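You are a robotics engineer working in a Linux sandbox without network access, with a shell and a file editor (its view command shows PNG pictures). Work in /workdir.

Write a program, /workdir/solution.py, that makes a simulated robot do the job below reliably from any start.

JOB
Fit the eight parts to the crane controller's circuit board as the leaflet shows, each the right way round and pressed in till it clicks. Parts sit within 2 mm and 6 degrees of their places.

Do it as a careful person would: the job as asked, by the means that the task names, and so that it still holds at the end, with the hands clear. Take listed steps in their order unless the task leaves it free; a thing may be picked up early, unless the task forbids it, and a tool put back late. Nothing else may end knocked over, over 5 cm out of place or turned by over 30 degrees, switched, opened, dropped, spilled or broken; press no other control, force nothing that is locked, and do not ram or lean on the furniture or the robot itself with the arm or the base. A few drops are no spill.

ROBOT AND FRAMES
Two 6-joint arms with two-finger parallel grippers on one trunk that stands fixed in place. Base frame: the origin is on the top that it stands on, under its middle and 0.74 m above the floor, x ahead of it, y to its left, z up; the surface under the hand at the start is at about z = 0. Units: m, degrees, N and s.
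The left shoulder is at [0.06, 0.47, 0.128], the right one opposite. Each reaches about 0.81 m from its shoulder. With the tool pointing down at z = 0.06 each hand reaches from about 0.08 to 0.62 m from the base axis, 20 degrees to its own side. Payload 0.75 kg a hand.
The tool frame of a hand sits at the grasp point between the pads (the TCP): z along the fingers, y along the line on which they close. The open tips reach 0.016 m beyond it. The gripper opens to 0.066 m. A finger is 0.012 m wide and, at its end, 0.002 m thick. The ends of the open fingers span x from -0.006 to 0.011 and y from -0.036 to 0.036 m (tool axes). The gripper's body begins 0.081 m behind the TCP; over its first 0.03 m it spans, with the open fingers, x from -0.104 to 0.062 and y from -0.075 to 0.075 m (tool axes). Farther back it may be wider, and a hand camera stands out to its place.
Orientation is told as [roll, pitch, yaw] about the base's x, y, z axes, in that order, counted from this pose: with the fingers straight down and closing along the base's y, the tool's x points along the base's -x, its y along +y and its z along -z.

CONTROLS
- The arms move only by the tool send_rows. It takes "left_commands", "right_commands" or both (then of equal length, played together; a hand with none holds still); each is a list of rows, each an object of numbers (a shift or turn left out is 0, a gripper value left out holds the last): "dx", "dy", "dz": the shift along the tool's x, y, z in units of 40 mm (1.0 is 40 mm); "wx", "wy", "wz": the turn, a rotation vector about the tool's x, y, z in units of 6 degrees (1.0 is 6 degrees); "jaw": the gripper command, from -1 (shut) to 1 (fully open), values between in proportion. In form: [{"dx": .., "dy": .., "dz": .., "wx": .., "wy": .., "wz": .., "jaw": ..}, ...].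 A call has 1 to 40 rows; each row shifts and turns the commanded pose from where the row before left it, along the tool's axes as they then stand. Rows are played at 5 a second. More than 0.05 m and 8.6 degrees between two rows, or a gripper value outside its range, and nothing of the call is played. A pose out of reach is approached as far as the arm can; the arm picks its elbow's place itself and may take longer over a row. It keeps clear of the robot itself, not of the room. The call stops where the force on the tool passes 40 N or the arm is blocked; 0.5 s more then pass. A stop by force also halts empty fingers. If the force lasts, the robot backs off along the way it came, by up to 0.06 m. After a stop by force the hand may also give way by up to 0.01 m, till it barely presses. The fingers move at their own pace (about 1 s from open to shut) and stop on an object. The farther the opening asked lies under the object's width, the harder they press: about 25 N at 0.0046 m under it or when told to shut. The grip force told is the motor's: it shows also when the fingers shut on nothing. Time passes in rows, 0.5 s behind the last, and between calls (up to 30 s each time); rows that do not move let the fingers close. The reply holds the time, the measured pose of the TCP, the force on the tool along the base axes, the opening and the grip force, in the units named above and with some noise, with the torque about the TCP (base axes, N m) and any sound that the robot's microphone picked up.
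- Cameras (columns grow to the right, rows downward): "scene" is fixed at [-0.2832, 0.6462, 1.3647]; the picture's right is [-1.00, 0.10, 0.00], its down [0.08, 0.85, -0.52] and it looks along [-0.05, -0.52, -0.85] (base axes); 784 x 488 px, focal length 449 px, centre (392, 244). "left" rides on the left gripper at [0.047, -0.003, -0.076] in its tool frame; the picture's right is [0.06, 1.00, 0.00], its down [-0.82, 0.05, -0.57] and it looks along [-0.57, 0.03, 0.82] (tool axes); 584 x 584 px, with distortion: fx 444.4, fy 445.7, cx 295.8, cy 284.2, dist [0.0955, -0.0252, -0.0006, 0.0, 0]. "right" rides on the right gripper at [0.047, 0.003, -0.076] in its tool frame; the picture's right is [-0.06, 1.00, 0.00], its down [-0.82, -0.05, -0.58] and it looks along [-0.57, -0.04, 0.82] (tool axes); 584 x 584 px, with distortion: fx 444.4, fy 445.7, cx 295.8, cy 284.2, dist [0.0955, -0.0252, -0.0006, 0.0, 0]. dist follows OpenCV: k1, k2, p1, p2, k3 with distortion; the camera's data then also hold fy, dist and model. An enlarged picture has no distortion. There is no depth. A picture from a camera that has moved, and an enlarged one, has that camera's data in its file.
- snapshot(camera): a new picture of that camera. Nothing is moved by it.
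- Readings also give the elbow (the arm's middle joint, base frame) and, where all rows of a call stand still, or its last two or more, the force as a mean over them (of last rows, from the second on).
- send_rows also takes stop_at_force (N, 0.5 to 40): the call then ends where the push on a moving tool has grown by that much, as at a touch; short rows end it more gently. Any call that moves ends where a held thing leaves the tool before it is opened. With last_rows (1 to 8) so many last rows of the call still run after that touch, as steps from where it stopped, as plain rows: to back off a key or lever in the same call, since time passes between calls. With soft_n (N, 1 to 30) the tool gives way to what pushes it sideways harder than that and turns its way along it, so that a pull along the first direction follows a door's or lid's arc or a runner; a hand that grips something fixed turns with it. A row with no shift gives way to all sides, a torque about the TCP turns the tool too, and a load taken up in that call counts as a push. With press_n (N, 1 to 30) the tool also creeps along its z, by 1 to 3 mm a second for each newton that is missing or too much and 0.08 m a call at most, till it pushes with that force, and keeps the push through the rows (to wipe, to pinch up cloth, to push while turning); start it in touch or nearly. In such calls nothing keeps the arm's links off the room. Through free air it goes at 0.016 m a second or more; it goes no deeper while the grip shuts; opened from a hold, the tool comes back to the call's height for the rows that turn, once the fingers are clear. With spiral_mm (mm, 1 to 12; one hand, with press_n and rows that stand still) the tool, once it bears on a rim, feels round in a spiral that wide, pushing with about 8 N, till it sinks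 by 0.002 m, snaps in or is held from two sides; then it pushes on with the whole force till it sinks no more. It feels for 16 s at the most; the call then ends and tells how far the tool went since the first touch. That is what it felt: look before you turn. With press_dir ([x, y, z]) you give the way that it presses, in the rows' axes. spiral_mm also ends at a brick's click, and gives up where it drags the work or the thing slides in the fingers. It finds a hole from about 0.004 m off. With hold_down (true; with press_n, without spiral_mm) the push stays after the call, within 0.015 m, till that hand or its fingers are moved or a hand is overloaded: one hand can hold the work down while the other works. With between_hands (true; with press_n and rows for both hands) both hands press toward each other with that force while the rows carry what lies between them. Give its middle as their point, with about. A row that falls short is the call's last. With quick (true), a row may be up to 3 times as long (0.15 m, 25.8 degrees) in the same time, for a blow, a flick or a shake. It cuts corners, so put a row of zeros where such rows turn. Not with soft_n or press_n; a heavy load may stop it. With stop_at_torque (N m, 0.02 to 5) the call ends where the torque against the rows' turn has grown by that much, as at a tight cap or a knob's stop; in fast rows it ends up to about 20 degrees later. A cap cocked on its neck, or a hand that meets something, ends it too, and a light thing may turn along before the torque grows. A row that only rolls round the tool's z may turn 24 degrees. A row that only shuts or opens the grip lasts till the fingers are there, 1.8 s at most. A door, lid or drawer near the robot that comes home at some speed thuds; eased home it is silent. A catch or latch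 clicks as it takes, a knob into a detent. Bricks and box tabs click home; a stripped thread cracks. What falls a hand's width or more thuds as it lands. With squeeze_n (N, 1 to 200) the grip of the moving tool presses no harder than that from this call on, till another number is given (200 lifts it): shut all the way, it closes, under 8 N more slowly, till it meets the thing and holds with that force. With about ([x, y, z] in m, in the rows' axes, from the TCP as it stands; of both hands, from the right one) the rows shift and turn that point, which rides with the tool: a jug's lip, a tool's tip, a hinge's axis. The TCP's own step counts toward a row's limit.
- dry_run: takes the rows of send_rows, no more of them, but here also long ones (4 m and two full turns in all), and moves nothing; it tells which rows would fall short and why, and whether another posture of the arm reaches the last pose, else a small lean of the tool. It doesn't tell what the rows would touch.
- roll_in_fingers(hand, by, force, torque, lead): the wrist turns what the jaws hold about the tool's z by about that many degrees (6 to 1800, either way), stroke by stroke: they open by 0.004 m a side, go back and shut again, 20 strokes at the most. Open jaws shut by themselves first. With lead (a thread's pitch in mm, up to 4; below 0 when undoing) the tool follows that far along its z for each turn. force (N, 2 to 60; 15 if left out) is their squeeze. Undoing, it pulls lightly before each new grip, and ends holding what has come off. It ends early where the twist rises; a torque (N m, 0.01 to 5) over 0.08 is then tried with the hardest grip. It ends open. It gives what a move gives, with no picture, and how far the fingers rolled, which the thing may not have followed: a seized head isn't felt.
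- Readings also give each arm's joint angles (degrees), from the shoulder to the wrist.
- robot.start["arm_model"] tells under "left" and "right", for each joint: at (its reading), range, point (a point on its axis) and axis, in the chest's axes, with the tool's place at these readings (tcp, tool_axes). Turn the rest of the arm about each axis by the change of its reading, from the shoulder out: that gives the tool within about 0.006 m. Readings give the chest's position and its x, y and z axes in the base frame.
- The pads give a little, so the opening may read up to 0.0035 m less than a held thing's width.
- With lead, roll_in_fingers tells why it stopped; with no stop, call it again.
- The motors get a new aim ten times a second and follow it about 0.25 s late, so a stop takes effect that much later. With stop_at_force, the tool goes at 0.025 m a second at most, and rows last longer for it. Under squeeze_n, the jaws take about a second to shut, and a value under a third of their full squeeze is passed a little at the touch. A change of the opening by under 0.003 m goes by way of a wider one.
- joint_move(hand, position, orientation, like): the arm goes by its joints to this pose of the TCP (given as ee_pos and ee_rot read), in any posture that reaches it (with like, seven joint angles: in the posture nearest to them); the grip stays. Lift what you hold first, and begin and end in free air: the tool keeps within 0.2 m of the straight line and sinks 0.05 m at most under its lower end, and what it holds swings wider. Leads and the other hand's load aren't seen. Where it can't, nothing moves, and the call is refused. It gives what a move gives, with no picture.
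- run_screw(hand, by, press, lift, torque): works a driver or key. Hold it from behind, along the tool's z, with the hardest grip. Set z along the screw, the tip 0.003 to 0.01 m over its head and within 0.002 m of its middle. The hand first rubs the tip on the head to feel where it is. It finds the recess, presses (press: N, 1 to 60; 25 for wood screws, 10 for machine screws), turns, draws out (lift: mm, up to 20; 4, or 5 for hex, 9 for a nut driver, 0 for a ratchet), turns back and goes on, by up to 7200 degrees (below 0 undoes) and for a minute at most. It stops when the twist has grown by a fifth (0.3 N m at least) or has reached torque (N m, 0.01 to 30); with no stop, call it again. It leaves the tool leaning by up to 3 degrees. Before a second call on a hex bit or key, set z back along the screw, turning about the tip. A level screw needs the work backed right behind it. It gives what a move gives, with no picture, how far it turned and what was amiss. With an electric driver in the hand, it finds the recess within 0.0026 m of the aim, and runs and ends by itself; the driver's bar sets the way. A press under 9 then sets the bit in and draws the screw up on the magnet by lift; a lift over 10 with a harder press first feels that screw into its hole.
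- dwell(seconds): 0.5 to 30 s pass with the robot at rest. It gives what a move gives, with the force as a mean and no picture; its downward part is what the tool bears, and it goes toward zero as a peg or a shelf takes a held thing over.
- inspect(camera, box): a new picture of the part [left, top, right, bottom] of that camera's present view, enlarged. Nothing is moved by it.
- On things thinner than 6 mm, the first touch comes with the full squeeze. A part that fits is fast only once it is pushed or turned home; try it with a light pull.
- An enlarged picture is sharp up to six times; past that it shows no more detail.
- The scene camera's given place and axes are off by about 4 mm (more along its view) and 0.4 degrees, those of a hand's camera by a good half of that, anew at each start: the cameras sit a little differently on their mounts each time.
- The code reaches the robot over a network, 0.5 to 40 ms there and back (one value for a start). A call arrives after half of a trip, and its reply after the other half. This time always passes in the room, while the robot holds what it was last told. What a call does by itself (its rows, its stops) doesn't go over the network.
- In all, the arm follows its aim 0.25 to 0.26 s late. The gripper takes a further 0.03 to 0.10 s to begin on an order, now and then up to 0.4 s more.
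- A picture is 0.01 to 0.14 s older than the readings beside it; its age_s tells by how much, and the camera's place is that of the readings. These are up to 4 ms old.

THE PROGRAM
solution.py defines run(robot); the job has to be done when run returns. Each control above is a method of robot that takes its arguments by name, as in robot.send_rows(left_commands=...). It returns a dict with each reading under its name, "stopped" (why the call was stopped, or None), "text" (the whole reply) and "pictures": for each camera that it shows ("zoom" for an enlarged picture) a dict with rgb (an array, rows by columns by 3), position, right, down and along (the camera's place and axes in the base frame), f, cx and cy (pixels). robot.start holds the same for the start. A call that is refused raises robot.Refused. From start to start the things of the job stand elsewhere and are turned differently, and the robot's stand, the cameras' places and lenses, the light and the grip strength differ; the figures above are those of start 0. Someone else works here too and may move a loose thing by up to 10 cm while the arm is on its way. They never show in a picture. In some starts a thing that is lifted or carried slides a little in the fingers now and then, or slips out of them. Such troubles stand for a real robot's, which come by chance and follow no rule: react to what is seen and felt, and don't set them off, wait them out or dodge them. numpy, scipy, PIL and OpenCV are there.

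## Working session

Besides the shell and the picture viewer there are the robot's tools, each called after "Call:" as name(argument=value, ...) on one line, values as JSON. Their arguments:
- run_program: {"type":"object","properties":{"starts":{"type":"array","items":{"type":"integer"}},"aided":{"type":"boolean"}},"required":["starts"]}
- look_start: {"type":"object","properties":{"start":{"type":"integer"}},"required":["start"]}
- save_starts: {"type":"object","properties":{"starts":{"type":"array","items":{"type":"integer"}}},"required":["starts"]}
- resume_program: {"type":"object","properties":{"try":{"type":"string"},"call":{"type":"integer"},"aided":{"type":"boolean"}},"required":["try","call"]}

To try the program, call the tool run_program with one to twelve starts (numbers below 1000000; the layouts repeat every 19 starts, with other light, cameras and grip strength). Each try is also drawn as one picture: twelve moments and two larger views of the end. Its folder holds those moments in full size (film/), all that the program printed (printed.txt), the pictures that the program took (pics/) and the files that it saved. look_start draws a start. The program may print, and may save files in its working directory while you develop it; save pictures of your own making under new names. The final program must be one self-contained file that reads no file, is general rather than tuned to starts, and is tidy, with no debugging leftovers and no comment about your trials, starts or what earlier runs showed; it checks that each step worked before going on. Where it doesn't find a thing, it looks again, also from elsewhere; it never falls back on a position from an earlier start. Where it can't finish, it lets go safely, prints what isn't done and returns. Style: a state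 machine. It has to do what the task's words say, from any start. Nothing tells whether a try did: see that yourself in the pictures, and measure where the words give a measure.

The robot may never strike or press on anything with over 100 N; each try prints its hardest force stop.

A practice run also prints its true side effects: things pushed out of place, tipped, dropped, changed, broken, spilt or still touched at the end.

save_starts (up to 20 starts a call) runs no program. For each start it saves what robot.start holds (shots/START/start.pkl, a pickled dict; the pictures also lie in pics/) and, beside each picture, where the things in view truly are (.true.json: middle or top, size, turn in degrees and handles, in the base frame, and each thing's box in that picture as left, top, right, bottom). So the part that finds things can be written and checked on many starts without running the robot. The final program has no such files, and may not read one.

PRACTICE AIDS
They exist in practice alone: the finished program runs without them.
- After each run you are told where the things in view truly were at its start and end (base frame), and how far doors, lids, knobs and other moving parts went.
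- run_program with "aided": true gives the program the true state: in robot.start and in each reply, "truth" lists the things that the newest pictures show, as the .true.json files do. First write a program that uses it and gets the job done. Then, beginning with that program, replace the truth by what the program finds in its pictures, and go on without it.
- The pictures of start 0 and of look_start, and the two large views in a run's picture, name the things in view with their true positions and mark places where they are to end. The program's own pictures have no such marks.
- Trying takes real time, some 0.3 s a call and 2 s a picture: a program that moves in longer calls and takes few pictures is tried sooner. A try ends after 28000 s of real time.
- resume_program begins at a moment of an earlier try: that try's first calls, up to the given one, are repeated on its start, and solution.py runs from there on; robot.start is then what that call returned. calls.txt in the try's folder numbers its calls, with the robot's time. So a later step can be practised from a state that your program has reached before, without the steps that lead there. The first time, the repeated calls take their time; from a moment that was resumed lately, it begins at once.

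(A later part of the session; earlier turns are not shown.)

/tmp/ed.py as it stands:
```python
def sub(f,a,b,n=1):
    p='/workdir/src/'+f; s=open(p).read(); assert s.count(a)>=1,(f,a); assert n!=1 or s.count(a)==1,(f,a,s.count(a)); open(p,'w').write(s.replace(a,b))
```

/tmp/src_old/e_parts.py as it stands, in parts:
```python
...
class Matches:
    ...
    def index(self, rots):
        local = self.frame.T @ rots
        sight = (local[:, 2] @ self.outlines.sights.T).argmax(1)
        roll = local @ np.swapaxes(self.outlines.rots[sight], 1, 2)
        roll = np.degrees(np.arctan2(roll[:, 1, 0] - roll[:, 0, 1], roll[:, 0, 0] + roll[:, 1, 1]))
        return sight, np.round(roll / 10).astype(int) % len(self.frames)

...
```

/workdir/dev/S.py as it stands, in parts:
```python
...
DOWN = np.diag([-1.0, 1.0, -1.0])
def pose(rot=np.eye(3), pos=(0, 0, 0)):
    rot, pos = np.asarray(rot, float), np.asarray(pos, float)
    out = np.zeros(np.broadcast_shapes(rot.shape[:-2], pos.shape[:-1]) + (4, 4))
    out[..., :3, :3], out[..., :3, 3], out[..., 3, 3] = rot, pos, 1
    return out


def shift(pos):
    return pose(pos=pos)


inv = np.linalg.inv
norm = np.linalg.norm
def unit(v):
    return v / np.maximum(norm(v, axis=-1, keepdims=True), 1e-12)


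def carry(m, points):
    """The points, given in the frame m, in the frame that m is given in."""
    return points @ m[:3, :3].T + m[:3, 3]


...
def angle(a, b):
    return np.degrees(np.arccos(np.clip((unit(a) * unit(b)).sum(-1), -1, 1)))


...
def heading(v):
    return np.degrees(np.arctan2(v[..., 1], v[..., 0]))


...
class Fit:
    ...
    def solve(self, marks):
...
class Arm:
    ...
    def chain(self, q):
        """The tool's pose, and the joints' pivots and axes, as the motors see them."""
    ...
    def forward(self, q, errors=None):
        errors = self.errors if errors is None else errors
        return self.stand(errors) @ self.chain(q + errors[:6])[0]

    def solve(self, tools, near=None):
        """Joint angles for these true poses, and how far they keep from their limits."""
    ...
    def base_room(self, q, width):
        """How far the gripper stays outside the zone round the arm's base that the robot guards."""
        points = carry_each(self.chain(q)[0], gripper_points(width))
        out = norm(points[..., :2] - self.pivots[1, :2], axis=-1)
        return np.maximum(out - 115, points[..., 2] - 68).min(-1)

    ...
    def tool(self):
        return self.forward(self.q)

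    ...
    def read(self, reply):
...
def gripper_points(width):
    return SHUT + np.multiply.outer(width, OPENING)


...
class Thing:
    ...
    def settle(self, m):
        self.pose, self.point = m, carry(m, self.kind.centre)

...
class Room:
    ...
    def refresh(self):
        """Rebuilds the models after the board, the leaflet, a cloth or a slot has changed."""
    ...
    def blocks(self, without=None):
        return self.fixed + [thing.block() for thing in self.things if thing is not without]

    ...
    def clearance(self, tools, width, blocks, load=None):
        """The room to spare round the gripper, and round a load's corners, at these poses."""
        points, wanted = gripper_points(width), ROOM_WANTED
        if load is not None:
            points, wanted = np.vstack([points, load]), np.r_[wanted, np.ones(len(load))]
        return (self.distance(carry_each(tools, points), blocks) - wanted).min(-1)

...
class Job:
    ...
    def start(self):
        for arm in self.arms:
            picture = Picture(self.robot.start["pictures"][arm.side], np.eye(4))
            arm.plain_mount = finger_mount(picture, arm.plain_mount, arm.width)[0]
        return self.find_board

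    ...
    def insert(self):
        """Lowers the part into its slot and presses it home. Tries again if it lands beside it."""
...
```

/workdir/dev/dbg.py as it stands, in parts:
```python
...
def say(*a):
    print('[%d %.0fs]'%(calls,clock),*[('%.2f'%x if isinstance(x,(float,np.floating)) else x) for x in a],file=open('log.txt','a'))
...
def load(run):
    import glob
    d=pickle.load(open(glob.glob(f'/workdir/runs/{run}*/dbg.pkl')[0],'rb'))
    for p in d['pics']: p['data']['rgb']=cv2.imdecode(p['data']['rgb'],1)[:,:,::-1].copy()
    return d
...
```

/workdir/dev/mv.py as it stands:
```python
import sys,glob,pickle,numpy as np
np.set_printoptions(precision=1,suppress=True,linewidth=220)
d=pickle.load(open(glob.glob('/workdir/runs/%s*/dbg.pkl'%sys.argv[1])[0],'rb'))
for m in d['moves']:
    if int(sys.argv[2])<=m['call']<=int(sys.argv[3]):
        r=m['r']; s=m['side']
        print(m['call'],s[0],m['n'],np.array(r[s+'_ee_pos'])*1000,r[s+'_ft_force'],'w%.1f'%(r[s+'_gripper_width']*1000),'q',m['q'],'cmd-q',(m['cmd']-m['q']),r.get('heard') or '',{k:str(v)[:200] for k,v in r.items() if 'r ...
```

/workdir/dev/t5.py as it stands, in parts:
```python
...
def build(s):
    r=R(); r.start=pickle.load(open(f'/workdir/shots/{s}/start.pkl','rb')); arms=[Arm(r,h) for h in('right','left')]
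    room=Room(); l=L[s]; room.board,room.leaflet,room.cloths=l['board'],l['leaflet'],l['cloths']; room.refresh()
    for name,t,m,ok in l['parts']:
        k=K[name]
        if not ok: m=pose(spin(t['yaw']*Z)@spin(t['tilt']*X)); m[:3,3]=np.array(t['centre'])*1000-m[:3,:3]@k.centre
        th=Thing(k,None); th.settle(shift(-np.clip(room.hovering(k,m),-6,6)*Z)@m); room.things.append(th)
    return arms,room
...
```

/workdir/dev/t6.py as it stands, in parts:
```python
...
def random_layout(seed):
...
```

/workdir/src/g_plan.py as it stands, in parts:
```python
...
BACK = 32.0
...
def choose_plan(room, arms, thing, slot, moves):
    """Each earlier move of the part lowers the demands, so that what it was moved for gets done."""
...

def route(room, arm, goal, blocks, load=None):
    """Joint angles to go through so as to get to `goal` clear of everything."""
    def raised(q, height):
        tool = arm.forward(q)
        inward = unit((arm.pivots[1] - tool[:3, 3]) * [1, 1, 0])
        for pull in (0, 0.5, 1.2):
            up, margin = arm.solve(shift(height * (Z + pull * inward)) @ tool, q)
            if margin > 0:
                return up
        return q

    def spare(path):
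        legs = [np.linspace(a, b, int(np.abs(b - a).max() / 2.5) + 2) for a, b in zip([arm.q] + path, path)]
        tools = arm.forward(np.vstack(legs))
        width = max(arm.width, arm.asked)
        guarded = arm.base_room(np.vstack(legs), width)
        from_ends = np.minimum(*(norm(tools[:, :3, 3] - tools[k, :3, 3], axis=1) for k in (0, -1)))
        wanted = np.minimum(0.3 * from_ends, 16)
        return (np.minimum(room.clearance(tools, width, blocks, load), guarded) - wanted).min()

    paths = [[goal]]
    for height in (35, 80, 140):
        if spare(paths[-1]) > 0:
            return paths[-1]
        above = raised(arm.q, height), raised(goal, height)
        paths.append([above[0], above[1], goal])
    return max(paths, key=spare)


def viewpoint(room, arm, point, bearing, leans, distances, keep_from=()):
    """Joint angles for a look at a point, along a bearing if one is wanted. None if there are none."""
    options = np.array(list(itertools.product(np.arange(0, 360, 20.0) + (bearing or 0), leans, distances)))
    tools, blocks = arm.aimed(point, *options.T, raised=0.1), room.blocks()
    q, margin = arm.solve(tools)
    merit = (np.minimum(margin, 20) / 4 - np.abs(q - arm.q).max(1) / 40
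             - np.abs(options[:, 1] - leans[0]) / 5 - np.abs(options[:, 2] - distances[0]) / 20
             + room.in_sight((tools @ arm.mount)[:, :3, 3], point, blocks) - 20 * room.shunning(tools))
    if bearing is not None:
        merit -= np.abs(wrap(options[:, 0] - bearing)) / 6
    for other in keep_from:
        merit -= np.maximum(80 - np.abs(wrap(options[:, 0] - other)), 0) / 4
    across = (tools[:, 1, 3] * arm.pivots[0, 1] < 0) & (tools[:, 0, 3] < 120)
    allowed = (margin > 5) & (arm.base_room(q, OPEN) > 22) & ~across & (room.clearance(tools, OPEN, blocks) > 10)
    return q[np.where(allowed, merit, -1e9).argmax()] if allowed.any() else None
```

```bash
cd /workdir; python dev/mv.py 027_start26 94 160 | cut -c1-250 | awk 'NR<12 || NR>32'; cat > /tmp/q6.py <<'E'
import sys; sys.path.insert(0,'/workdir/dev')
from t5 import *
arms,room=build(7); a=arms[0]
d=dbg.load('027_start26'); M={m['call']:m for m in d['moves']}
for c in (96,98,100,101,102,103,105):
    if c in M:
        q=M[c]['q']; tool,piv,ax=a.chain(q); pts=carry(tool,gripper_points(M[c]['r']['right_gripper_width']*1000))
        print(c,q,'tool',tool[:3,3].round(),'pole dist of gripper pts %.0f'%norm(pts[:,:2],axis=1).min(),pts[norm(pts[:,:2],axis=1).argmin()].round(),gripper_points(41)[norm(pts[:,:2],axis=1).argmin()],'wrist',piv[3:].round().tolist(),M[c]['r']['right_elbow'])
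        print(tool[:3,:3].round(2).tolist())
E
python /tmp/q6.py; grep -h "robot's body" runs/0[12]*/log.txt | wc -l; grep -l "robot's body" runs/0[12]*/log.txt
```

```text
94 r 14 [ 115.1 -313.    96.2] [2.8, 3.7, 1.3] w66.1 q [ 71.3 -37.  148.2  -0.5  63.1 -12.5] cmd-q [ 0.7 -0.5  0.1 -0.1 -0.1  1. ]  
96 r 3 [  64.5 -286.8   58.7] [1.7, 1.8, 3.6] w66.1 q [ 92.9 -35.5 156.8  -5.7  43.7  12.9] cmd-q [ 1.5  0.  -0.1 -0.6 -0.2  1.5]  
98 r 14 [  10.6 -222.8   62.8] [4.4, -5.4, -1.0] w66.1 q [115.7   0.7 127.  -19.4  70.6 141.8] cmd-q [ 0.4 -0.  -0.9 -0.4  0.2  0.1]  
100 r 24 [ 23.4 -84.6  73.5] [0.7, -8.3, -1.6] w41.1 q [101.1  17.7  97.8 -11.4  74.6  44.1] cmd-q [ -19.4   20.3  -37.    10.2    4.3 -124. ]  {'right hand out of reach, approached as far as the arm can': "row 11 (row 11: the arm would meet the robo
101 r 1 [ 20.6 -92.2  69.7] [-2.5, 10.0, -0.5] w41.1 q [102.1  17.2  99.6 -12.2  74.1  51.5] cmd-q [ 0.5 -1.9  0.6 -0.1  0.1  0.9]  
102 r 6 [ 20.  -88.9  79.9] [0.5, -1.2, -4.9] w41.1 q [102.1  17.1  97.6 -12.1  76.3  50.9] cmd-q [ 0.5 -3.2 -3.8  0.2  4.9 -0.6]  {'right hand out of reach, approached as far as the arm can': "row 3 (row 3: the arm would meet the robot's body; short
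103 r 13 [ 20.1 -89.   80.2] [0.1, -0.9, -4.9] w66.0 q [102.1  17.   97.6 -12.1  76.4  50.5] cmd-q [-20.7  23.1 -45.3  17.1  16.5 -12.8]  {'right hand out of reach, approached as far as the arm can': "row 1 (row 1: the arm would meet the robot's body
104 r 1 [ 20.  -88.8  80.4] [0.2, -1.0, -4.6] w66.0 q [102.1  17.1  97.6 -12.1  76.4  50.5] cmd-q [ 0.  -0.6 -0.4 -0.  -0.1  0.7]  
105 r 16 [ 20.  -88.5  80.8] [0.5, -1.4, -4.1] w66.0 q [102.   17.   97.5 -12.   76.4  50.4] cmd-q [-74.1 -55.6  20.6  10.4  22.9 -25.6]  {'right hand out of reach, approached as far as the arm can': "row 1 (row 1: the arm would meet the robot's body
106 r 1 [ 20.  -88.4  81. ] [-0.7, -1.1, -2.9] w66.0 q [102.1  17.   97.5 -12.1  76.4  50.5] cmd-q [ 0.  -0.6 -0.5 -0.   0.1  0. ]  
107 r 19 [ 20.3 -89.1  81.5] [-0.7, -1.2, -4.8] w66.0 q [102.   17.   97.4 -12.1  76.7  50.3] cmd-q [-21.4  20.4 -40.3  20.7   4.8  45.4]  {'right hand out of reach, approached as far as the arm can': "row 1 (row 1: the arm would meet the robot's bod
129 r 16 [ 21.1 -90.2  88.6] [0.4, -0.3, -3.7] w66.0 q [101.9  16.3  97.  -11.9  77.9  50.4] cmd-q [-74.  -54.8  21.   10.4  21.5 -25.5]  {'right hand out of reach, approached as far as the arm can': "row 1 (row 1: the arm would meet the robot's body
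130 r 1 [ 20.9 -90.   88.6] [-0.9, 1.0, -3.1] w66.0 q [101.9  16.3  97.  -11.9  77.8  50.2] cmd-q [-0.  -0.7 -0.5 -0.   0.   0.1]  
131 r 16 [ 21.  -89.9  88.8] [-1.7, 1.4, -2.3] w66.0 q [101.9  16.2  97.1 -11.8  77.7  50.2] cmd-q [-74.  -54.7  21.   10.3  21.6 -25.4]  {'right hand out of reach, approached as far as the arm can': "row 1 (row 1: the arm would meet the robot's body
132 r 1 [ 21.  -89.8  88.9] [-2.1, 2.1, -2.0] w66.0 q [101.9  16.2  97.1 -11.9  77.7  50.3] cmd-q [ 0.  -0.6 -0.6 -0.   0.1 -0. ]  
133 r 16 [ 21.3 -89.7  88.9] [-1.3, 2.9, -1.7] w66.0 q [101.9  16.2  97.1 -11.9  77.7  50.2] cmd-q [-74.  -54.7  21.   10.4  21.7 -25.4]  {'right hand out of reach, approached as far as the arm can': "row 1 (row 1: the arm would meet the robot's body
134 r 1 [ 21.2 -89.3  88.9] [-1.2, 3.6, -1.9] w66.0 q [101.8  16.2  97.  -11.9  77.6  50.2] cmd-q [ 0.1 -0.7 -0.5 -0.1  0.1  0.1]  
135 r 7 [ -13.8 -190.3  254.1] [-1.5, 7.0, 3.8] w66.0 q [ 99.  -12.8  99.4   8.5  94.3  76. ] cmd-q [-0.1 -0.5 -0.3  0.2  0.5  0.3]  
137 r 9 [ 250.9 -141.7  256.1] [-4.1, -5.7, -4.9] w66.0 q [55.4  5.3 78.5  8.5 98.1 74.6] cmd-q [ 0.1  0.2 -1.  -0.2 -0.6  0. ]  
139 r 6 [ 272.6 -293.9  251. ] [6.0, 4.4, 4.5] w66.0 q [ 33.8 -15.  102.1   8.2  94.3  77.1] cmd-q [-0.5 -0.9 -0.4 -0.   0.1  0.4]  
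141 r 12 [ -13.3 -373.2  254.8] [0.6, 3.3, 3.1] w66.0 q [112.3 -46.6 122.2   9.2 103.1  89.9] cmd-q [ 0.2  0.  -0.2 -0.   0.1  0. ]  
143 r 8 [ 204.  -400.7  250.8] [-3.8, 0.3, -5.5] w66.0 q [ 27.8 -37.9 118.5  -1.7  99.1  24.6] cmd-q [ 0.1  0.1 -1.4 -0.1 -0.1  0.2]  
144 l 14 [318.6 -28.9 233. ] [-8.1, 14.4, -7.1] w66.1 q [ 58.6  35.8  37.6  11.2  91.9 137.1] cmd-q [ 0.  -1.  -0.2  0.2 -0.4 -0. ]  
146 l 5 [331.1 107.7 251.5] [7.3, -9.2, 4.1] w66.1 q [ 51.4  13.7  67.9   4.   90.7 141.2] cmd-q [-0.1 -1.9  0.1 -0.4 -0.   0.4]  
148 l 10 [ 24.8 125.9 227. ] [-0.5, -7.5, 3.2] w66.1 q [ 93.5  -7.6  99.3   4.1  80.6 139.3] cmd-q [ 0.4 -1.6  0.5 -0.1 -0.5  0.2]  
150 l 13 [200.1 407.9 252.3] [2.8, -2.7, 3.3] w66.1 q [ 27.  -38.9 118.7  -2.4 100.2  24.2] cmd-q [ 0.3 -0.1 -0.2 -0.  -0.1  0.4]  
151 r 30 [ 111.1 -115.7  254.1] [-0.5, -7.3, -3.6] w66.0 q [  85.7   -6.2   93.    -7.    84.3 -147.7] cmd-q [ 0.1 -0.4 -1.  -0.1  0.  -0.6]  
153 r 10 [ 395.1 -170.   253.8] [-7.3, -7.4, -6.1] w66.0 q [  45.2   12.2   70.1   -7.7   89.  -146.9] cmd-q [-0.1 -0.1 -1.5  0.1  0.3  0.3]  
155 r 7 [ 389.3 -380.6  254.9] [7.9, 3.0, 3.9] w66.0 q [  19.7   -9.2   96.    -7.8   84.6 -147.7] cmd-q [-0.8 -1.  -0.1  0.3 -0.4 -0.3]  
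157 r 11 [ 111.8 -296.6  256.5] [2.1, 4.8, 3.5] w66.0 q [  80.1  -40.1  119.2   -6.1   91.3 -155.4] cmd-q [-0.2 -0.8  0.2  0.3 -0.2 -0.7]  
159 r 19 [203.   38.   91.2] [-2.3, -10.0, -1.2] w66.0 q [ 73.   36.8  61.3   3.4  80.9 -90.8] cmd-q [ 0.1 -0.9 -0.7  0.2  0.2 -0.5]  
96 [ 92.9  -35.46 156.77  -5.68  43.69  12.88] tool [  65. -287.   59.] pole dist of gripper pts 207 [  46. -202.  182.] [-112.   25.  -97.] wrist [[58.0, -425.0, 303.0], [54.0, -339.0, 251.0], [59.0, -312.0, 150.0]] [0.0657, -0.5989, 0.4106]
[[-0.1, -0.99, 0.06], [-0.96, 0.12, 0.26], [-0.27, -0.03, -0.96]]
98 [115.68   0.66 127.02 -19.36  70.59 141.75] tool [  11. -223.   63.] pole dist of gripper pts 136 [ -34. -131.  141.] [  30.   75. -100.] wrist [[-36.0, -271.0, 305.0], [-70.0, -199.0, 244.0], [-28.0, -212.0, 149.0]] [0.0336, -0.4111, 0.4277]
[[-0.87, 0.29, 0.4], [0.26, 0.96, -0.12], [-0.42, 0.0, -0.91]]
100 [101.1   17.68  97.83 -11.45  74.58  44.09] tool [ 24. -85.  73.] pole dist of gripper pts 5 [ -1.  -5. 202.] [ -57.33   25.   -140.  ] wrist [[-3.0, -148.0, 310.0], [-20.0, -59.0, 267.0], [3.0, -73.0, 165.0]] [0.0322, -0.3295, 0.3952]
[[-0.49, -0.85, 0.22], [-0.87, 0.47, -0.13], [0.0, -0.25, -0.97]]
101 [102.09  17.18  99.6  -12.19  74.06  51.47] tool [ 21. -92.  70.] pole dist of gripper pts 13 [  1. -13. 199.] [ -57.33   25.   -140.  ] wrist [[-8.0, -153.0, 307.0], [-26.0, -66.0, 262.0], [-2.0, -80.0, 161.0]] [0.029, -0.3256, 0.3959]
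[[-0.57, -0.79, 0.24], [-0.82, 0.55, -0.13], [-0.03, -0.27, -0.96]]
102 [102.08  17.08  97.63 -12.07  76.35  50.86] tool [ 20. -89.  80.] pole dist of gripper pts 9 [ -0.  -9. 209.] [ -57.33   25.   -140.  ] wrist [[-8.0, -151.0, 314.0], [-27.0, -62.0, 272.0], [-2.0, -76.0, 171.0]] [0.029, -0.3256, 0.3959]
[[-0.57, -0.79, 0.24], [-0.82, 0.55, -0.14], [-0.02, -0.27, -0.96]]
103 [102.06  17.04  97.63 -12.06  76.39  50.51] tool [ 20. -89.  80.] pole dist of gripper pts 9 [ -0.  -9. 209.] [ -57.33   25.   -140.  ] wrist [[-8.0, -151.0, 314.0], [-27.0, -62.0, 272.0], [-2.0, -76.0, 171.0]] [0.029, -0.3256, 0.3959]
[[-0.56, -0.79, 0.24], [-0.83, 0.55, -0.14], [-0.02, -0.27, -0.96]]
105 [102.03  17.03  97.49 -11.99  76.44  50.44] tool [ 20. -88.  81.] pole dist of gripper pts 9 [ -0.  -9. 210.] [ -57.33   25.   -140.  ] wrist [[-8.0, -151.0, 314.0], [-27.0, -61.0, 273.0], [-2.0, -76.0, 172.0]] [0.0287, -0.3294, 0.3941]
[[-0.56, -0.79, 0.24], [-0.83, 0.55, -0.13], [-0.02, -0.27, -0.96]]
20
runs/017_start8/log.txt
runs/027_start26/log.txt
```

```bash
cd /workdir; cat > /tmp/e1.py <<'E'
exec(open('/tmp/ed.py').read())
s=open('/workdir/src/g_plan.py').read()
a=s.index('def route('); b=s.index('def viewpoint(')
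s=s[:a]+'''def route(room, arm, goal, blocks, load=None):
    """Joint angles to go through so as to get to `goal` clear of everything."""
    open_air = np.array([220, np.copysign(170, arm.pivots[0, 1]), 0])

    def raised(q, height, share=0.0):
        tool = arm.forward(q)
        aside = share * (open_air - tool[:3, 3]) * [1, 1, 0]
        inward = unit((arm.pivots[1] - tool[:3, 3]) * [1, 1, 0])
        for pull in (0, 0.5, 1.2):
            up, margin = arm.solve(shift(aside + height * (Z + pull * inward)) @ tool, q)
            if margin > 0:
                return up
        return q

    def ways():
        yield [goal]
        for height in (35, 80, 140):
            yield [raised(arm.q, height), raised(goal, height), goal]
        for height, share in ((80, 0.3), (110, 0.6), (140, 1.0)):
            middle = [raised(arm.q, height, share), raised(goal, height, share)]
            yield middle + [goal]
            yield [raised(arm.q, 45)] + middle + [raised(goal, 45), goal]

    def spare(path):
        legs = [np.linspace(a, b, int(np.abs(b - a).max() / 2.5) + 2) for a, b in zip([arm.q] + path, path)]
        tools = arm.forward(np.vstack(legs))
        width = max(arm.width, arm.asked)
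        free = np.minimum(room.clearance(tools, width, blocks, load), arm.base_room(np.vstack(legs), width))
        wanted = [min(free[k], 0) + 0.3 * norm(tools[:, :3, 3] - tools[k, :3, 3], axis=1) for k in (0, -1)]
        return (free - np.minimum(np.minimum(*wanted), 16)).min()

    tried = []
    for path in ways():
        tried.append((spare(path), path))
        if tried[-1][0] > -0.5:
            break
    DEBUG.routed(tried)  #DBG
    return max(tried, key=lambda way: way[0])[1]


'''+s[b:]
open('/workdir/src/g_plan.py','w').write(s)
E
python /tmp/e1.py; cat >> dev/dbg.py <<'E'
routes=[]
def routed(tried):
    v=[round(float(t[0]),1) for t in tried]
    if not on: routes.append(v)
    elif len(v)>4: say('route',v)
E
python dev/build.py lib; cat > dev/t7.py <<'E'
"""routes over random layouts"""
import sys; sys.path.insert(0,'/workdir/dev')
from t6 import *
info=[]
def go(room,arm,q,tag,load=None,blocks=None):
    if q is None: return
    a=arm.tool[:3,3].round(); route(room,arm,q,blocks or room.blocks(),load); arm.q=q; info.append((tag,arm.side,a,arm.tool[:3,3].round()))
for s in range(int(sys.argv[1]),int(sys.argv[2])):
    arms,room=random_layout(s) if s>=19 else build(s)
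    for a in arms: a.q=a.solve(pose(DOWN,[200,np.copysign(400,a.pivots[0,1]),250]))[0]; a.width=a.asked=66
    for g in room.things:
        arm=min(arms,key=lambda a:norm(g.point-a.pivots[1])); B=[]
        for k in range(2):
            q=viewpoint(room,arm,g.point,None,(15,5,25,-10),(170,200,150),B); go(room,arm,q,'look%d'%s); B.append(heading((arm.tool@arm.mount)[:3,2]))
    for slot in room.slots:
        g=min((x for x in room.things if x.kind is slot.kind),key=lambda t:angle(t.pose[:3,2],Z))
        for n in range(4):
            p=choose_plan(room,arms,g,slot,n)
            if p is None: break
            arm=p.arm; arm.asked=p.opening
            go(room,arm,arm.solve(p.start@p.grasp@shift(-BACK*Z))[0],'pick%d'%s)
            arm.q=arm.solve(shift(35*Z)@p.start@p.grasp,arm.q)[0]; arm.width=p.width; arm.asked=0
            go(room,arm,arm.solve(shift((46 if p.fits else 30)*Z)@p.goal@p.grasp)[0],'carry%d'%s,carry(inv(p.grasp),g.kind.hull),room.blocks(g))
            arm.width=arm.asked=66 if p.fits else p.width+12
            if p.fits: break
            g.settle(p.resting); arm.q=arm.solve(shift(10*Z)@p.goal@p.grasp@shift(-BACK*Z),arm.q)[0]; arm.asked=66; B=[]
            for k in range(2):
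                q=viewpoint(room,arm,g.point,None,(15,5,25,-10),(170,200,150),B); go(room,arm,q,'relook%d'%s); B.append(heading((arm.tool@arm.mount)[:3,2])); arm.width=66
        room.things.remove(g); slot.filled=True; room.refresh()
R=dbg.routes; print(len(R),np.bincount([len(r) for r in R]))
old=np.array([max(r[:4]) for r in R]); new=np.array([max(r) for r in R])
for t in(-.5,-5,-10,-20,-30): print(t,(old<t).sum(),(new<t).sum())
for r,i in zip(R,info):
    if max(r)<-6: print(i,r)
E
(timeout 550 python dev/t7.py 0 19 > /tmp/t0.txt 2>&1 & timeout 550 python dev/t7.py 20 45 > /tmp/t1.txt 2>&1; wait); cat /tmp/t0.txt /tmp/t1.txt | sed 's/array//g; s/  */ /g' | cut -c1-200
```

```text
880 [ 0 735 78 7 1 44 0 13 0 0 2]
-0.5 59 2
-5 42 1
-10 34 1
-20 25 0
-30 15 0
('pick7', 'right', ([ 123., -120., 86.]), ([138., 51., 71.])) [-38.0, -37.2, -37.0, -34.9, -30.6, -30.7, -24.5, -25.1, -16.6, -17.4]
1128 [ 0 934 117 8 5 45 0 10 0 0 9]
-0.5 64 9
-5 47 4
-10 34 1
-20 24 0
-30 15 0
('look34', 'left', ([165., 124., 86.]), ([-15., 150., 68.])) [-40.8, -40.8, -40.8, -40.8, -17.9, -16.4, -22.5, -21.6, -30.0, -28.4]
('carry34', 'left', ([ 36., 167., 56.]), ([156., -75., 100.])) [-64.6, -64.1, -69.2, -77.3, -41.6, -41.6, -16.1, -17.8, -8.8, -14.0]
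('look36', 'left', ([-10., 142., 63.]), ([183., 28., 88.])) [-78.0, -78.0, -75.7, -74.9, -25.9, -25.9, -8.8, -7.2, -14.8, -12.6]
('look40', 'left', ([ 86., 131., 72.]), ([ 2., 130., 94.])) [-27.3, -30.2, -30.7, -30.6, -9.6, -7.2, -13.6, -11.6, -19.0, -17.3]
```

```bash
cd /workdir; ls; ls runs | tail -20; wc -l src/*.py; df -h . | tail -1; free -m
```

```text
dev
pics
runs
shots
solution.py
src
start0
v
023_start13
024_start1
024_start11
024_start16
024_start17
024_start18
024_start2
025_start38
025_start39
025_start40
026_start3
026_start4
026_start6
026_start7
027_start19
027_start20
027_start26
027_start27
027_start33
027_start36
   160 src/a_geom.py
   183 src/b_model.py
   291 src/c_vision.py
   326 src/d_arm.py
   216 src/e_parts.py
   263 src/f_room.py
   271 src/g_plan.py
   517 src/h_job.py
  2227 total
/dev/vda        252G  4.2G   77G   6% /
               total        used        free      shared  buff/cache   available
Mem:            3984         333        3351          13         530        3651
Swap:              0           0           0
```

```bash
cd /workdir; cat src/h_job.py
```

```text
# ---------------------------------------------------------------- the job

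PATIENCE = 12


class Job:
    """The state machine. Each state is a method that returns the next one.

    thing: what is being examined or handled. held: its pose in the tool frame while it is gripped.
    venture: the tool pose that is being tried, to be shunned if that goes wrong.
    last_seen: a place round which a lost part is to be looked for.
    """

    def __init__(self, robot):
        self.robot, self.room = robot, Room()
        self.arms = [Arm(robot, side) for side in ("right", "left")]
        self.active, self.parked = self.arms[0], set()
        self.candidates, self.blanks, self.last_seen = [], [], None
        self.scans = self.searches = self.reviews = 0
        self.setbacks = self.turns = self.misses = self.presses = 0
        self.slot = self.thing = self.plan = self.held = self.seat = self.venture = None
        self.aim, self.board_lost = np.zeros(3), False

    # -- getting about

    def move(self, arm, goal, pace=40.0):
        """Goes to these joint angles by a clear way, and backs off if it is stopped."""
        load = None if self.held is None else carry(self.held, self.slot.kind.hull)
        path = [arm.q] + route(self.room, arm, goal, self.room.blocks(), load)
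        try:
            arm.follow(path[1:], pace, rest=1)
        except Trouble:
            detours = [norm(a - arm.q) + norm(b - arm.q) - norm(b - a) for a, b in zip(path, path[1:])]
            back = path[np.argmin(detours)] - arm.q
            arm.follow([arm.q + back * 8 / max(np.abs(back).max(), 8)], 15.0)
            raise

    def park(self, arm):
        if arm not in self.parked:
            self.move(arm, arm.solve(pose(DOWN, [200, np.copysign(400, arm.pivots[0, 1]), 250]))[0])
            self.parked.add(arm)

    def travel(self, arm, goal, pace=40.0):
        for other in self.arms:
            if other is not arm:
                self.park(other)
        self.active = arm
        self.parked.discard(arm)
        self.move(arm, goal, pace)

    def go_look(self, arms, point, bearing, leans, distances, keep_from=()):
        """Brings the first of these arms that can do it to look at a point, and returns that arm."""
        for arm in arms * 2:
            q = viewpoint(self.room, arm, point, bearing, leans, distances, keep_from)
            if q is not None:
                arm.asked = OPEN
                try:
                    self.travel(arm, q)
                    return arm
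                except Trouble as trouble:
                    print("Setback:", trouble)
                    DEBUG.say("TROUBLE", trouble)  #DBG
                    self.room.failures.append(arm.forward(q))
        return None

    def arms_for(self, point):
        return sorted(self.arms, key=lambda arm: norm(point - arm.pivots[1]) - 120 * (arm is self.active))

    # -- looking

    def sight_board(self, arm, picture, search):
        """Finds the board in a picture and calibrates the arms by it. Tells if it was found."""
        room = self.room
        starts = ([] if room.board is None else [room.board]) + (board_guesses(picture) if search else [])
        fit = max((Fit(room.board_shape, [picture], start).by_edges(9, 6, 4, 2, 1) for start in starts),
                  key=lambda tried: tried.support)
        DEBUG.note("board", pose=fit.pose, quality=fit.quality, count=fit.count)  #DBG
        DEBUG.say("sight_board", fit.quality, fit.count)  #DBG
        if fit.quality < 0.32 or fit.count < 500:
            return False
        arm.note_sighting(picture, fit)
        if room.board is None:
            room.board = pose(spin(heading(fit.pose[:3, 0]) * Z), [*fit.pose[:2, 3], BOARD_HEIGHT])
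        room.board = calibrate(self.arms, room.board, False)
        room.refresh()
        return True

    def scan(self, points, turns):
        """Wide pictures of these places, each by the nearer arm, turned so far from straight out."""
        pictures = []
        for point, turn in itertools.product(points, turns):
            arms = sorted(self.arms, key=lambda arm: norm(point - arm.pivots[1]))
            arm = self.go_look(arms, point, heading(point - arms[0].pivots[1]) + turn, (-10, 0, -20), (330, 300))
            if arm:
                pictures.append(arm.snapshot())
                DEBUG.note("survey", scan=self.scans)  #DBG
        self.scans += 1
        return pictures

    def take_candidates(self, pictures, near=None):
        found = [new for new in find_things(pictures, self.room)
                 if all(norm(new.point - thing.point) > thing.kind.radius + 6 for thing in self.room.things)]
        for new in found:
            new.merit *= 0.3 ** sum(norm(new.point - blank) < 25 for blank in self.blanks)
            if near is not None:
                new.merit *= 1 + 3 * np.exp(-(norm((new.point - near)[:2]) / 70) ** 2)
        found += [old for old in self.candidates if all(
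            norm(old.point - new.point) > 25 or new.merit < old.merit / 4 for new in found)]
        self.candidates = sorted(found, key=lambda thing: -thing.merit)
        DEBUG.say("candidates", *["%s %s %.2f" % (t.kind.colour, t.point.round()[:2], t.merit) for t in self.candidates[:11]])  #DBG

    def wanted(self, kinds, examined=False):
        """How many parts of these kinds are neither fitted nor known (nor examined)."""
        return (sum(slot.kind in kinds and not slot.filled for slot in self.room.slots)
                - sum(thing.kind in kinds and (thing.pose is not None or not examined)
                      for thing in self.room.things))

    def study(self, thing):
        """What a thing is and how it lies, seen from two sides or more. None if it is no part."""
        kinds = [kind for kind in look_alikes(thing.kind) if self.wanted([kind], True) > 0]
        arms, point, pictures, bearings, best = self.arms_for(thing.point), thing.point, [], [], None
        while kinds and len(pictures) < 4:
            if best is None:
                arm = self.go_look(arms, point, None, (15, 5, 25, -10), (170, 200, 150), bearings)
            else:
                side = heading(best.pose[:3, 1]) + 180 * (len(pictures) % 2)
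                arm = self.go_look(arms, point, side, (25, 15, 5), (140, 170))
            if arm is None:
                break
            arms = [arm]
            pictures.append(arm.close_up(point, thing.kind.radius + 28))
            bearings.append(heading(pictures[-1].camera[:3, 2]))
            if len(pictures) > 1:
                seen = [recognise(kind, pictures[-3:], point, self.room) for kind in kinds]
                likeliest = max(seen, key=lambda sighting: sighting.merit)
                DEBUG.sighted(seen, likeliest, thing, self, pictures, kinds)  #DBG
                if likeliest.merit < 110 or likeliest.quality < 0.45:
                    break
                best, kinds, point = likeliest, [likeliest.kind], carry(likeliest.pose, likeliest.kind.centre)
                if best.lead > (25 if len(pictures) == 2 else 12):
                    break
        return best

    def sight_held(self, picture):
        """Finds the part between the fingers."""
        arm, kind = self.plan.arm, self.slot.kind
        if not -4.5 < arm.width - self.plan.width < 2:
            raise Trouble(f"the {kind.name} is not gripped as meant")
        seen = relocate(kind, picture, arm.tool @ self.held, (2, 8, 2, 3, 0.7, 3), arm.tool[:3, :3])
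        DEBUG.note("part", kind=kind.name, pose=seen.pose, quality=seen.quality, expected=arm.tool @ self.held, what="held")  #DBG
        DEBUG.say("held", seen.quality, seen.merit, step_between(self.held, inv(arm.tool) @ seen.pose))  #DBG
        if seen.quality < 0.3:
            raise Trouble(f"the {kind.name} is not to be seen in the hand")
        self.held = inv(arm.tool) @ seen.pose

    def sight_seat(self, picture, seat):
        """Where a picture of the board shows this seat to be."""
        room, fits = self.room, []
        for move in np.vstack([np.zeros(3), np.eye(3), -np.eye(3)]):
            fit = Fit(room.board_shape, [picture], room.board, (0.3, 0.3, 0.6, 3, 3, 3))
            fit.pose = shift(2.5 * move) @ room.board
            fits.append(fit.by_edges(4, 2.5, 1.5, 0.8, 0.5))
            if fit.quality > 0.4:
                break
        fit = max(fits, key=lambda tried: tried.quality)
        DEBUG.note("hover", pose=fit.pose, quality=fit.quality, count=fit.count, filled=[s.filled for s in room.slots])  #DBG
        DEBUG.say("board", fit.quality, fit.count, step_between(seat, fit.pose @ inv(room.board) @ seat))  #DBG
        self.board_lost = fit.quality < 0.26
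        if self.board_lost:
            raise Trouble("the board is not to be seen")
        return fit.pose @ inv(room.board) @ seat

    def measure(self):
        """Finds, in one picture, the part in the hand and its seat."""
        arm = self.plan.arm
        picture = arm.snapshot()
        self.sight_held(picture)
        self.seat = self.sight_seat(picture.without([carry(arm.tool @ self.held, self.slot.kind.hull)]),
                                    self.plan.goal)

    def off_seat(self):
        """The turn and shift by which the part in the hand is off its seat."""
        return step_between(self.seat, self.plan.arm.tool @ self.held)

    def sight_fitted(self, kind, picture, seat, quality=0.3):
        """The turn and shift by which a part is off this seat. None if it is not in that slot."""
        seen = relocate(kind, picture, seat, (5, 5, 2, 1, 1, 2))
        off = step_between(seat, seen.pose)
        DEBUG.note("part", kind=kind.name, pose=seen.pose, quality=seen.quality, expected=seat, what="check")  #DBG
        DEBUG.say("checked", kind.name[:5], seen.quality, off, self.slot and self.slot.clicked, DEBUG.true_near("", seat[:3, 3]))  #DBG
        return off if seen.quality > quality and norm(off[3:5]) < 2.5 else None

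    def bear_down(self, arm, over, clicks, most):
        """Presses harder step by step till after a click."""
        further = 0
        for force in range(7, most + 1, 4):
            further += arm.clicks > clicks
            arm.push(over, force)
            DEBUG.say("push", force, step_between(over, arm.tool, TIP), arm.force, arm.reply.get("heard"))  #DBG
            if further and force > 20 or arm.force[2] > 30:
                break
        arm.relax()
        self.slot.clicked |= arm.clicks > clicks

    # -- states

    def start(self):
        for arm in self.arms:
            picture = Picture(self.robot.start["pictures"][arm.side], np.eye(4))
            arm.plain_mount = finger_mount(picture, arm.plain_mount, arm.width)[0]
        return self.find_board

    def find_board(self):
        for y, bearing in ((-60, 40), (100, 60), (-220, 20), (-60, 120), (100, 120)):
            arm = self.go_look(self.arms[:1], np.array([240.0, y, 25]), bearing, (0,), (330, 300))
            if arm and self.sight_board(arm, arm.snapshot(), True):
                return self.calibrate_arms
        return self.finish

    def regain_board(self):
        """Looks if the board is still in its place. If not, all is found anew."""
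        room, self.board_lost = self.room, False
        middle = room.board[:3, 3]
        arm = self.go_look(self.arms_for(middle), middle, None, (0, -10), (270, 300))
        if arm:
            fit = Fit(room.board_shape, [arm.snapshot()], room.board).by_edges(6, 4, 2, 1)
            if fit.quality > 0.32 and norm(step_between(room.board, fit.pose)[2:5]) < 3.5:
                return self.take_stock
        room.board, room.things, self.candidates, self.last_seen, self.scans = None, [], [], None, 0
        for arm in self.arms:
            arm.sightings = []
        return self.find_board

    def calibrate_arms(self):
        for arm in self.arms:
            out, pictures = heading(self.room.board[:3, 3] - arm.pivots[1]), []
            for turn, lean, distance in ((0, -15, 300), (70, 10, 270), (140, -10, 220), (0, 15, 200),
                                         (-70, 0, 240), (-140, -10, 220)):
                if self.go_look([arm], self.room.board[:3, 3], out + turn, (lean, 0), (distance, 270)):
                    pictures.append(arm.snapshot())
                    self.sight_board(arm, pictures[-1], len(arm.sightings) < 3)
            arm.gains = arm.gains * white_balance(pictures)
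            DEBUG.say(arm.side, len(arm.sightings), arm.errors, arm.gains, self.room.board[:3, 3])  #DBG
        return self.survey

    def survey(self):
        room = self.room
        places = [(-90, -130), (-90, 130), (-270, 130), (-270, -130), (90, -130), (90, 130), (270, 130), (270, -130)]
        pictures = self.scan(carry(room.board, np.c_[places, np.zeros(8)]), [(0, 70, -70, 140)[self.scans % 4]])
        if room.leaflet is None:
            room.leaflet, room.cloths = find_leaflet(pictures, room.board), find_cloths(pictures, room)
            room.refresh()
        self.take_candidates(pictures)
        return self.take_stock

    def search(self):
        """Looks round the place where a part was last seen, and failing that over the whole table."""
        if self.last_seen is None:
            self.searches += 1
            return self.survey if self.searches < 6 else self.finish
        point, self.last_seen = self.last_seen, None
        self.take_candidates(self.scan([point], (-80, 0, 80)), point)
        return self.take_stock

    def take_stock(self):
        """Goes on to examine a thing, to search for one, or to fit the next part."""
        room = self.room
        self.slot = next((slot for slot in room.slots if not slot.filled), None)
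        if self.slot is None:
            return self.review if self.reviews < 2 else self.finish
        if self.last_seen is not None:
            return self.search
        for thing in list(self.candidates):
            if self.wanted(look_alikes(thing.kind)) > 0 and thing.merit > 0.05 / (1 + self.searches):
                room.things.append(thing)
                self.candidates.remove(thing)
        unknown = [thing for thing in room.things if thing.pose is None]
        if unknown:
            self.thing = min(unknown, key=lambda thing: norm(thing.point - self.active.pivots[1]))
            return self.examine
        at_hand = any(thing.kind is self.slot.kind for thing in room.things)
        return self.choose if at_hand and (self.wanted(KINDS) <= 0 or self.scans > 2) else self.search

    def examine(self):
        thing, seen = self.thing, self.study(self.thing)
        if seen:
            thing.kind = seen.kind
            leeway = 1 if self.room.over_board(seen.pose[:3, 3]) > 0 else 6
            thing.settle(shift(-np.clip(self.room.hovering(seen.kind, seen.pose), -leeway, leeway) * Z) @ seen.pose)
            plan, thing.put_by = thing.put_by, None
            if plan and moves_to_stand(thing.pose[2, :3]) > moves_to_stand(plan.resting[2, :3]):
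                self.room.vain.append(plan.goal[2, :3])
        else:
            self.room.things.remove(thing)
            self.blanks.append(thing.point)
            self.last_seen = thing.point if thing.merit > 0.4 else None
        return self.take_stock

    def choose(self):
        things = [thing for thing in self.room.things if thing.kind is self.slot.kind]
        seat = self.room.board @ self.slot.seat
        self.turns += 1
        if self.turns > 2 * PATIENCE:
            return self.finish
        for thing in things:
            if norm(thing.pose[:3, 3] - seat[:3, 3]) < 4.5 and thing.kind.apart(thing.pose[:3, :3], seat[:3, :3]) < 15:
                self.room.things.remove(thing)
                return self.revisit
        self.slot.clicked = False
        self.thing = min(things, key=lambda thing: (self.room.over_board(thing.point) < 0, angle(thing.pose[:3, 2], Z)))
        self.plan = choose_plan(self.room, self.arms, self.thing, self.slot, self.turns - 1)
        if self.plan is None:
            raise Trouble(f"there is no way to take the {self.slot.kind.name}")
        DEBUG.planned(self)  #DBG
        DEBUG.checkpoint(self)  #DBG
        return self.pick

    def pick(self):
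        plan, arm, thing, kind = self.plan, self.plan.arm, self.thing, self.thing.kind
        arm.asked, self.venture = plan.opening, plan.start @ plan.grasp
        self.travel(arm, arm.reach(plan.start @ plan.grasp @ shift(-BACK * Z)))
        seen = relocate(kind, arm.close_up(thing.point, kind.radius + 22), plan.start, (1.5, 1.5, 4, 5, 5, 5))
        moved = step_between(plan.start, seen.pose, kind.centre)
        DEBUG.note("part", kind=kind.name, pose=seen.pose, quality=seen.quality, expected=plan.start, what="pick")  #DBG
        DEBUG.say("relocated", seen.quality, seen.merit, moved)  #DBG
        if seen.quality < 0.4 or norm(moved) > 14:
            self.venture = self.venture if seen.quality > 0.25 else None
            raise Trouble(f"the {kind.name} is not where it was")
        goal = seen.pose @ plan.grasp
        for tolerance in (1.3, 1.8, 2.4):
            miss = arm.dip(goal, -BACK * goal[:3, 2], 0.8)[3:] @ goal[:3, :3]
            DEBUG.say("reach", miss, arm.force)  #DBG
            if norm(miss * [1, 0.5, 0.8]) < tolerance or norm(miss) > 12:
                break
        if norm(miss) > 6:
            raise Trouble(f"the fingers don't get round the {kind.name}")
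        arm.grip(0)
        DEBUG.say("gripped", arm.width, plan.width)  #DBG
        held = inv(arm.tool) @ seen.pose
        self.held = shift(-carry(held, carry(plan.grasp, TIP))[1] * Y) @ held
        self.room.things.remove(thing)
        arm.slide(35 * Z)
        self.sight_held(arm.close_up(carry(arm.tool @ self.held, kind.centre), kind.radius + 14))
        self.venture = None
        return self.line_up if plan.fits else self.put_down

    def put_down(self):
        plan, arm, kind = self.plan, self.plan.arm, self.slot.kind
        self.venture = plan.goal @ inv(self.held)
        self.travel(arm, arm.reach(shift(30 * Z) @ self.venture), 25.0)
        miss = arm.dip(shift(-4 * Z) @ self.venture, 34 * Z, 3.0, False)
        DEBUG.say("down", miss, arm.force)  #DBG
        if miss[5] < 2.5:
            arm.push(arm.tool, 7)
        arm.relax()
        self.held, self.venture, self.thing = None, None, Thing(kind, carry(plan.resting, kind.centre))
        self.thing.put_by = plan
        self.room.things.append(self.thing)
        arm.grip(min(plan.width + 12, OPEN))
        arm.slide(BACK * unit(0.3 * Z - arm.tool[:3, 2]))
        return self.take_stock

    def line_up(self):
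        """Brings the part over its slot and sees exactly how it hangs there."""
        plan, arm = self.plan, self.plan.arm
        hover = shift((self.slot.mouth + 10) * Z) @ plan.goal @ inv(self.held)
        self.travel(arm, arm.reach(shift(30 * Z) @ hover), 25.0)
        arm.dip(hover, 30 * Z, 1.5)
        self.measure()
        self.aim, self.misses = np.zeros(3), 0
        return self.insert

    def insert(self):
        """Lowers the part into its slot and presses it home. Tries again if it lands beside it."""
        arm, slot, clicks = self.plan.arm, self.slot, self.plan.arm.clicks
        tool = self.plan.goal @ inv(self.held)
        if (self.misses > 5 or angle(tool[:3, 2], -Z) > 16 or arm.solve(tool, arm.q)[1] < 3
                or self.room.clearance(tool, arm.width, self.room.fixed) < -3):
            raise Trouble(f"the {slot.kind.name} doesn't go in as it is held")
        arm.dip(shift(self.aim + (slot.mouth - 5) * Z) @ self.seat @ inv(self.held), 30 * Z, 0.35, False)
        off = self.off_seat()
        DEBUG.say("dipped", off, arm.force, arm.reply.get("heard"))  #DBG
        if norm(off[3:5]) < 1.6 or slot.takes(off):
            self.bear_down(arm, self.seat @ inv(self.held), clicks, 27)
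            if not slot.clicked:
                self.measure()
                DEBUG.say("pressed", self.off_seat())  #DBG
            if slot.clicked or slot.takes(self.off_seat()):
                return self.let_go
            self.misses += 1
        self.misses += 1
        self.aim[:2] -= 0.6 * np.clip(off[3:5], -2, 2)
        arm.slide((slot.mouth + 8) * Z)
        self.measure()
        return self.insert

    def let_go(self):
        arm, self.held, self.presses = self.plan.arm, None, 0
        self.last_seen = self.seat[:3, 3]
        arm.grip(self.plan.width + 9)
        arm.slide(36 * Z)
        return self.check

    def revisit(self):
        """Brings a hand over a part that stands in its slot. Pulling it out would lift the board."""
        seat = self.room.board @ self.slot.seat
        arm, self.presses, self.last_seen = self.arms_for(seat[:3, 3])[0], 0, seat[:3, 3]
        yaws = spin(np.outer(np.arange(0, 360, 90), Z))
        tools = seat @ pose(yaws @ DOWN, (self.slot.kind.top + 30) * Z - yaws @ DOWN @ TIP)
        q, margin = arm.solve(tools)
        view = self.room.over_board(tools[:, :3, 3] + 55 * tools[:, :3, 0])
        cramped = self.room.clearance(shift(-33 * Z) @ tools, 0, self.room.fixed) < 0
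        self.travel(arm, q[np.argmax(np.minimum(margin, 20) + np.clip(view, -20, 20) / 4 - 50 * cramped)])
        return self.check

    def check(self):
        """Sees that the part sits in its slot."""
        arm, slot, seat = self.active, self.slot, self.room.board @ self.slot.seat
        arm.grip(OPEN)
        picture = arm.snapshot()
        self.seat = self.sight_seat(picture.without([carry(seat, slot.kind.hull)], 4), seat)
        off = self.sight_fitted(slot.kind, picture, self.seat)
        if off is None:
            raise Trouble(f"the {slot.kind.name} is not to be seen in its slot")
        if slot.seats(off) and (slot.clicked or self.presses > 1):
            return self.tick_off
        if self.presses > 3:
            raise Trouble(f"the {slot.kind.name} doesn't go home")
        return self.press

    def press(self):
        """Presses on a part that stands in its slot, with the shut fingertips."""
        arm, kind, clicks = self.active, self.slot.kind, self.active.clicks
        self.presses += 1
        rot = align(arm.tool[:3, 2], -Z) @ arm.tool[:3, :3]
        arm.grip(0)
        goal = pose(rot, carry(self.seat, (kind.top - 3) * Z) - rot @ TIP)
        if norm(arm.dip(goal, 30 * Z, 0.5, False)[3:5]) < 2.5:
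            self.bear_down(arm, goal, clicks, 35)
        arm.slide(26 * Z)
        return self.check

    def tick_off(self):
        self.slot.filled, self.last_seen = True, None
        self.room.failures, self.room.vain = [], []
        self.room.refresh()
        self.searches = self.setbacks = self.turns = 0
        return self.take_stock

    def review(self):
        """Looks over the finished board, and opens again each step whose part doesn't show there."""
        room, doubtful = self.room, self.room.slots
        middle, self.reviews = room.board[:3, 3], self.reviews + 1
        for bearing in (0, 90, -90):
            arm = doubtful and self.go_look(self.arms_for(middle), middle, bearing, (-15, -5, 5), (200, 230))
            if arm:
                picture = arm.close_up(middle, 100)
                board = self.sight_seat(picture, room.board)
                offs = [self.sight_fitted(slot.kind, picture, board @ slot.seat, 0.48) for slot in doubtful]
                doubtful = [slot for slot, off in zip(doubtful, offs) if off is None or not slot.seats(off)]
        for slot in doubtful:
            slot.filled = False
            room.things.append(Thing(slot.kind, carry(room.board @ slot.seat, slot.kind.centre)))
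        room.refresh()
        return self.take_stock if doubtful else self.finish

    def recover(self):
        """After a setback: puts down what is in the hand, backs off, and forgets how the part lay."""
        arm, room = self.active, self.room
        if self.venture is not None:
            room.failures.append(self.venture)
            self.venture = None
        if self.held is not None and arm.width > 5 and self.setbacks < PATIENCE + 3:
            arm.slide(20 * Z)
            plan = Plan(arm, arm.tool @ self.held, inv(self.held), arm.width + 1, arm.width + 12, 0)
            self.plan = Planner(room, [arm], None, self.slot, 2.0).laying(plan)
            if self.plan:
                return self.put_down
            arm.slide(-room.distance(carry(plan.start, self.slot.kind.hull), room.blocks(), 90).min() * Z)
        if self.held is not None:
            self.held, self.last_seen = None, arm.tool[:3, 3] * [1, 1, 0] + 20 * Z
            arm.grip(max(arm.width + 10, 30))
        elif self.thing in room.things:
            self.thing.pose = None
        if arm.tool[2, 3] < 90:
            arm.slide(40 * unit(Z - arm.tool[:3, 2]))
        if self.setbacks > PATIENCE:
            return self.finish
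        if room.board is None or any(not arm.sightings for arm in self.arms):
            return self.find_board
        if self.board_lost:
            return self.regain_board
        return self.take_stock if self.scans else self.survey

    def finish(self):
        for arm in sorted(self.arms, key=lambda arm: arm is not self.active):
            arm.asked = OPEN
            self.park(arm)
        return None


def run(robot):
    job = Job(robot)
    state = job.start
    job, state = DEBUG.resume(job, state)  #DBG
    while state and job.setbacks < PATIENCE + 6:
        DEBUG.say("--", state.__name__)  #DBG
        try:
            state = state()
        except Exception as trouble:
            print("Setback:", trouble)
            DEBUG.trouble(trouble, Trouble)  #DBG
            job.setbacks, state = job.setbacks + 1, job.recover
    undone = [slot.kind.name for slot in job.room.slots if not slot.filled]
    print("Not fitted: " + ", ".join(undone) if undone else "All eight parts are fitted.")
```

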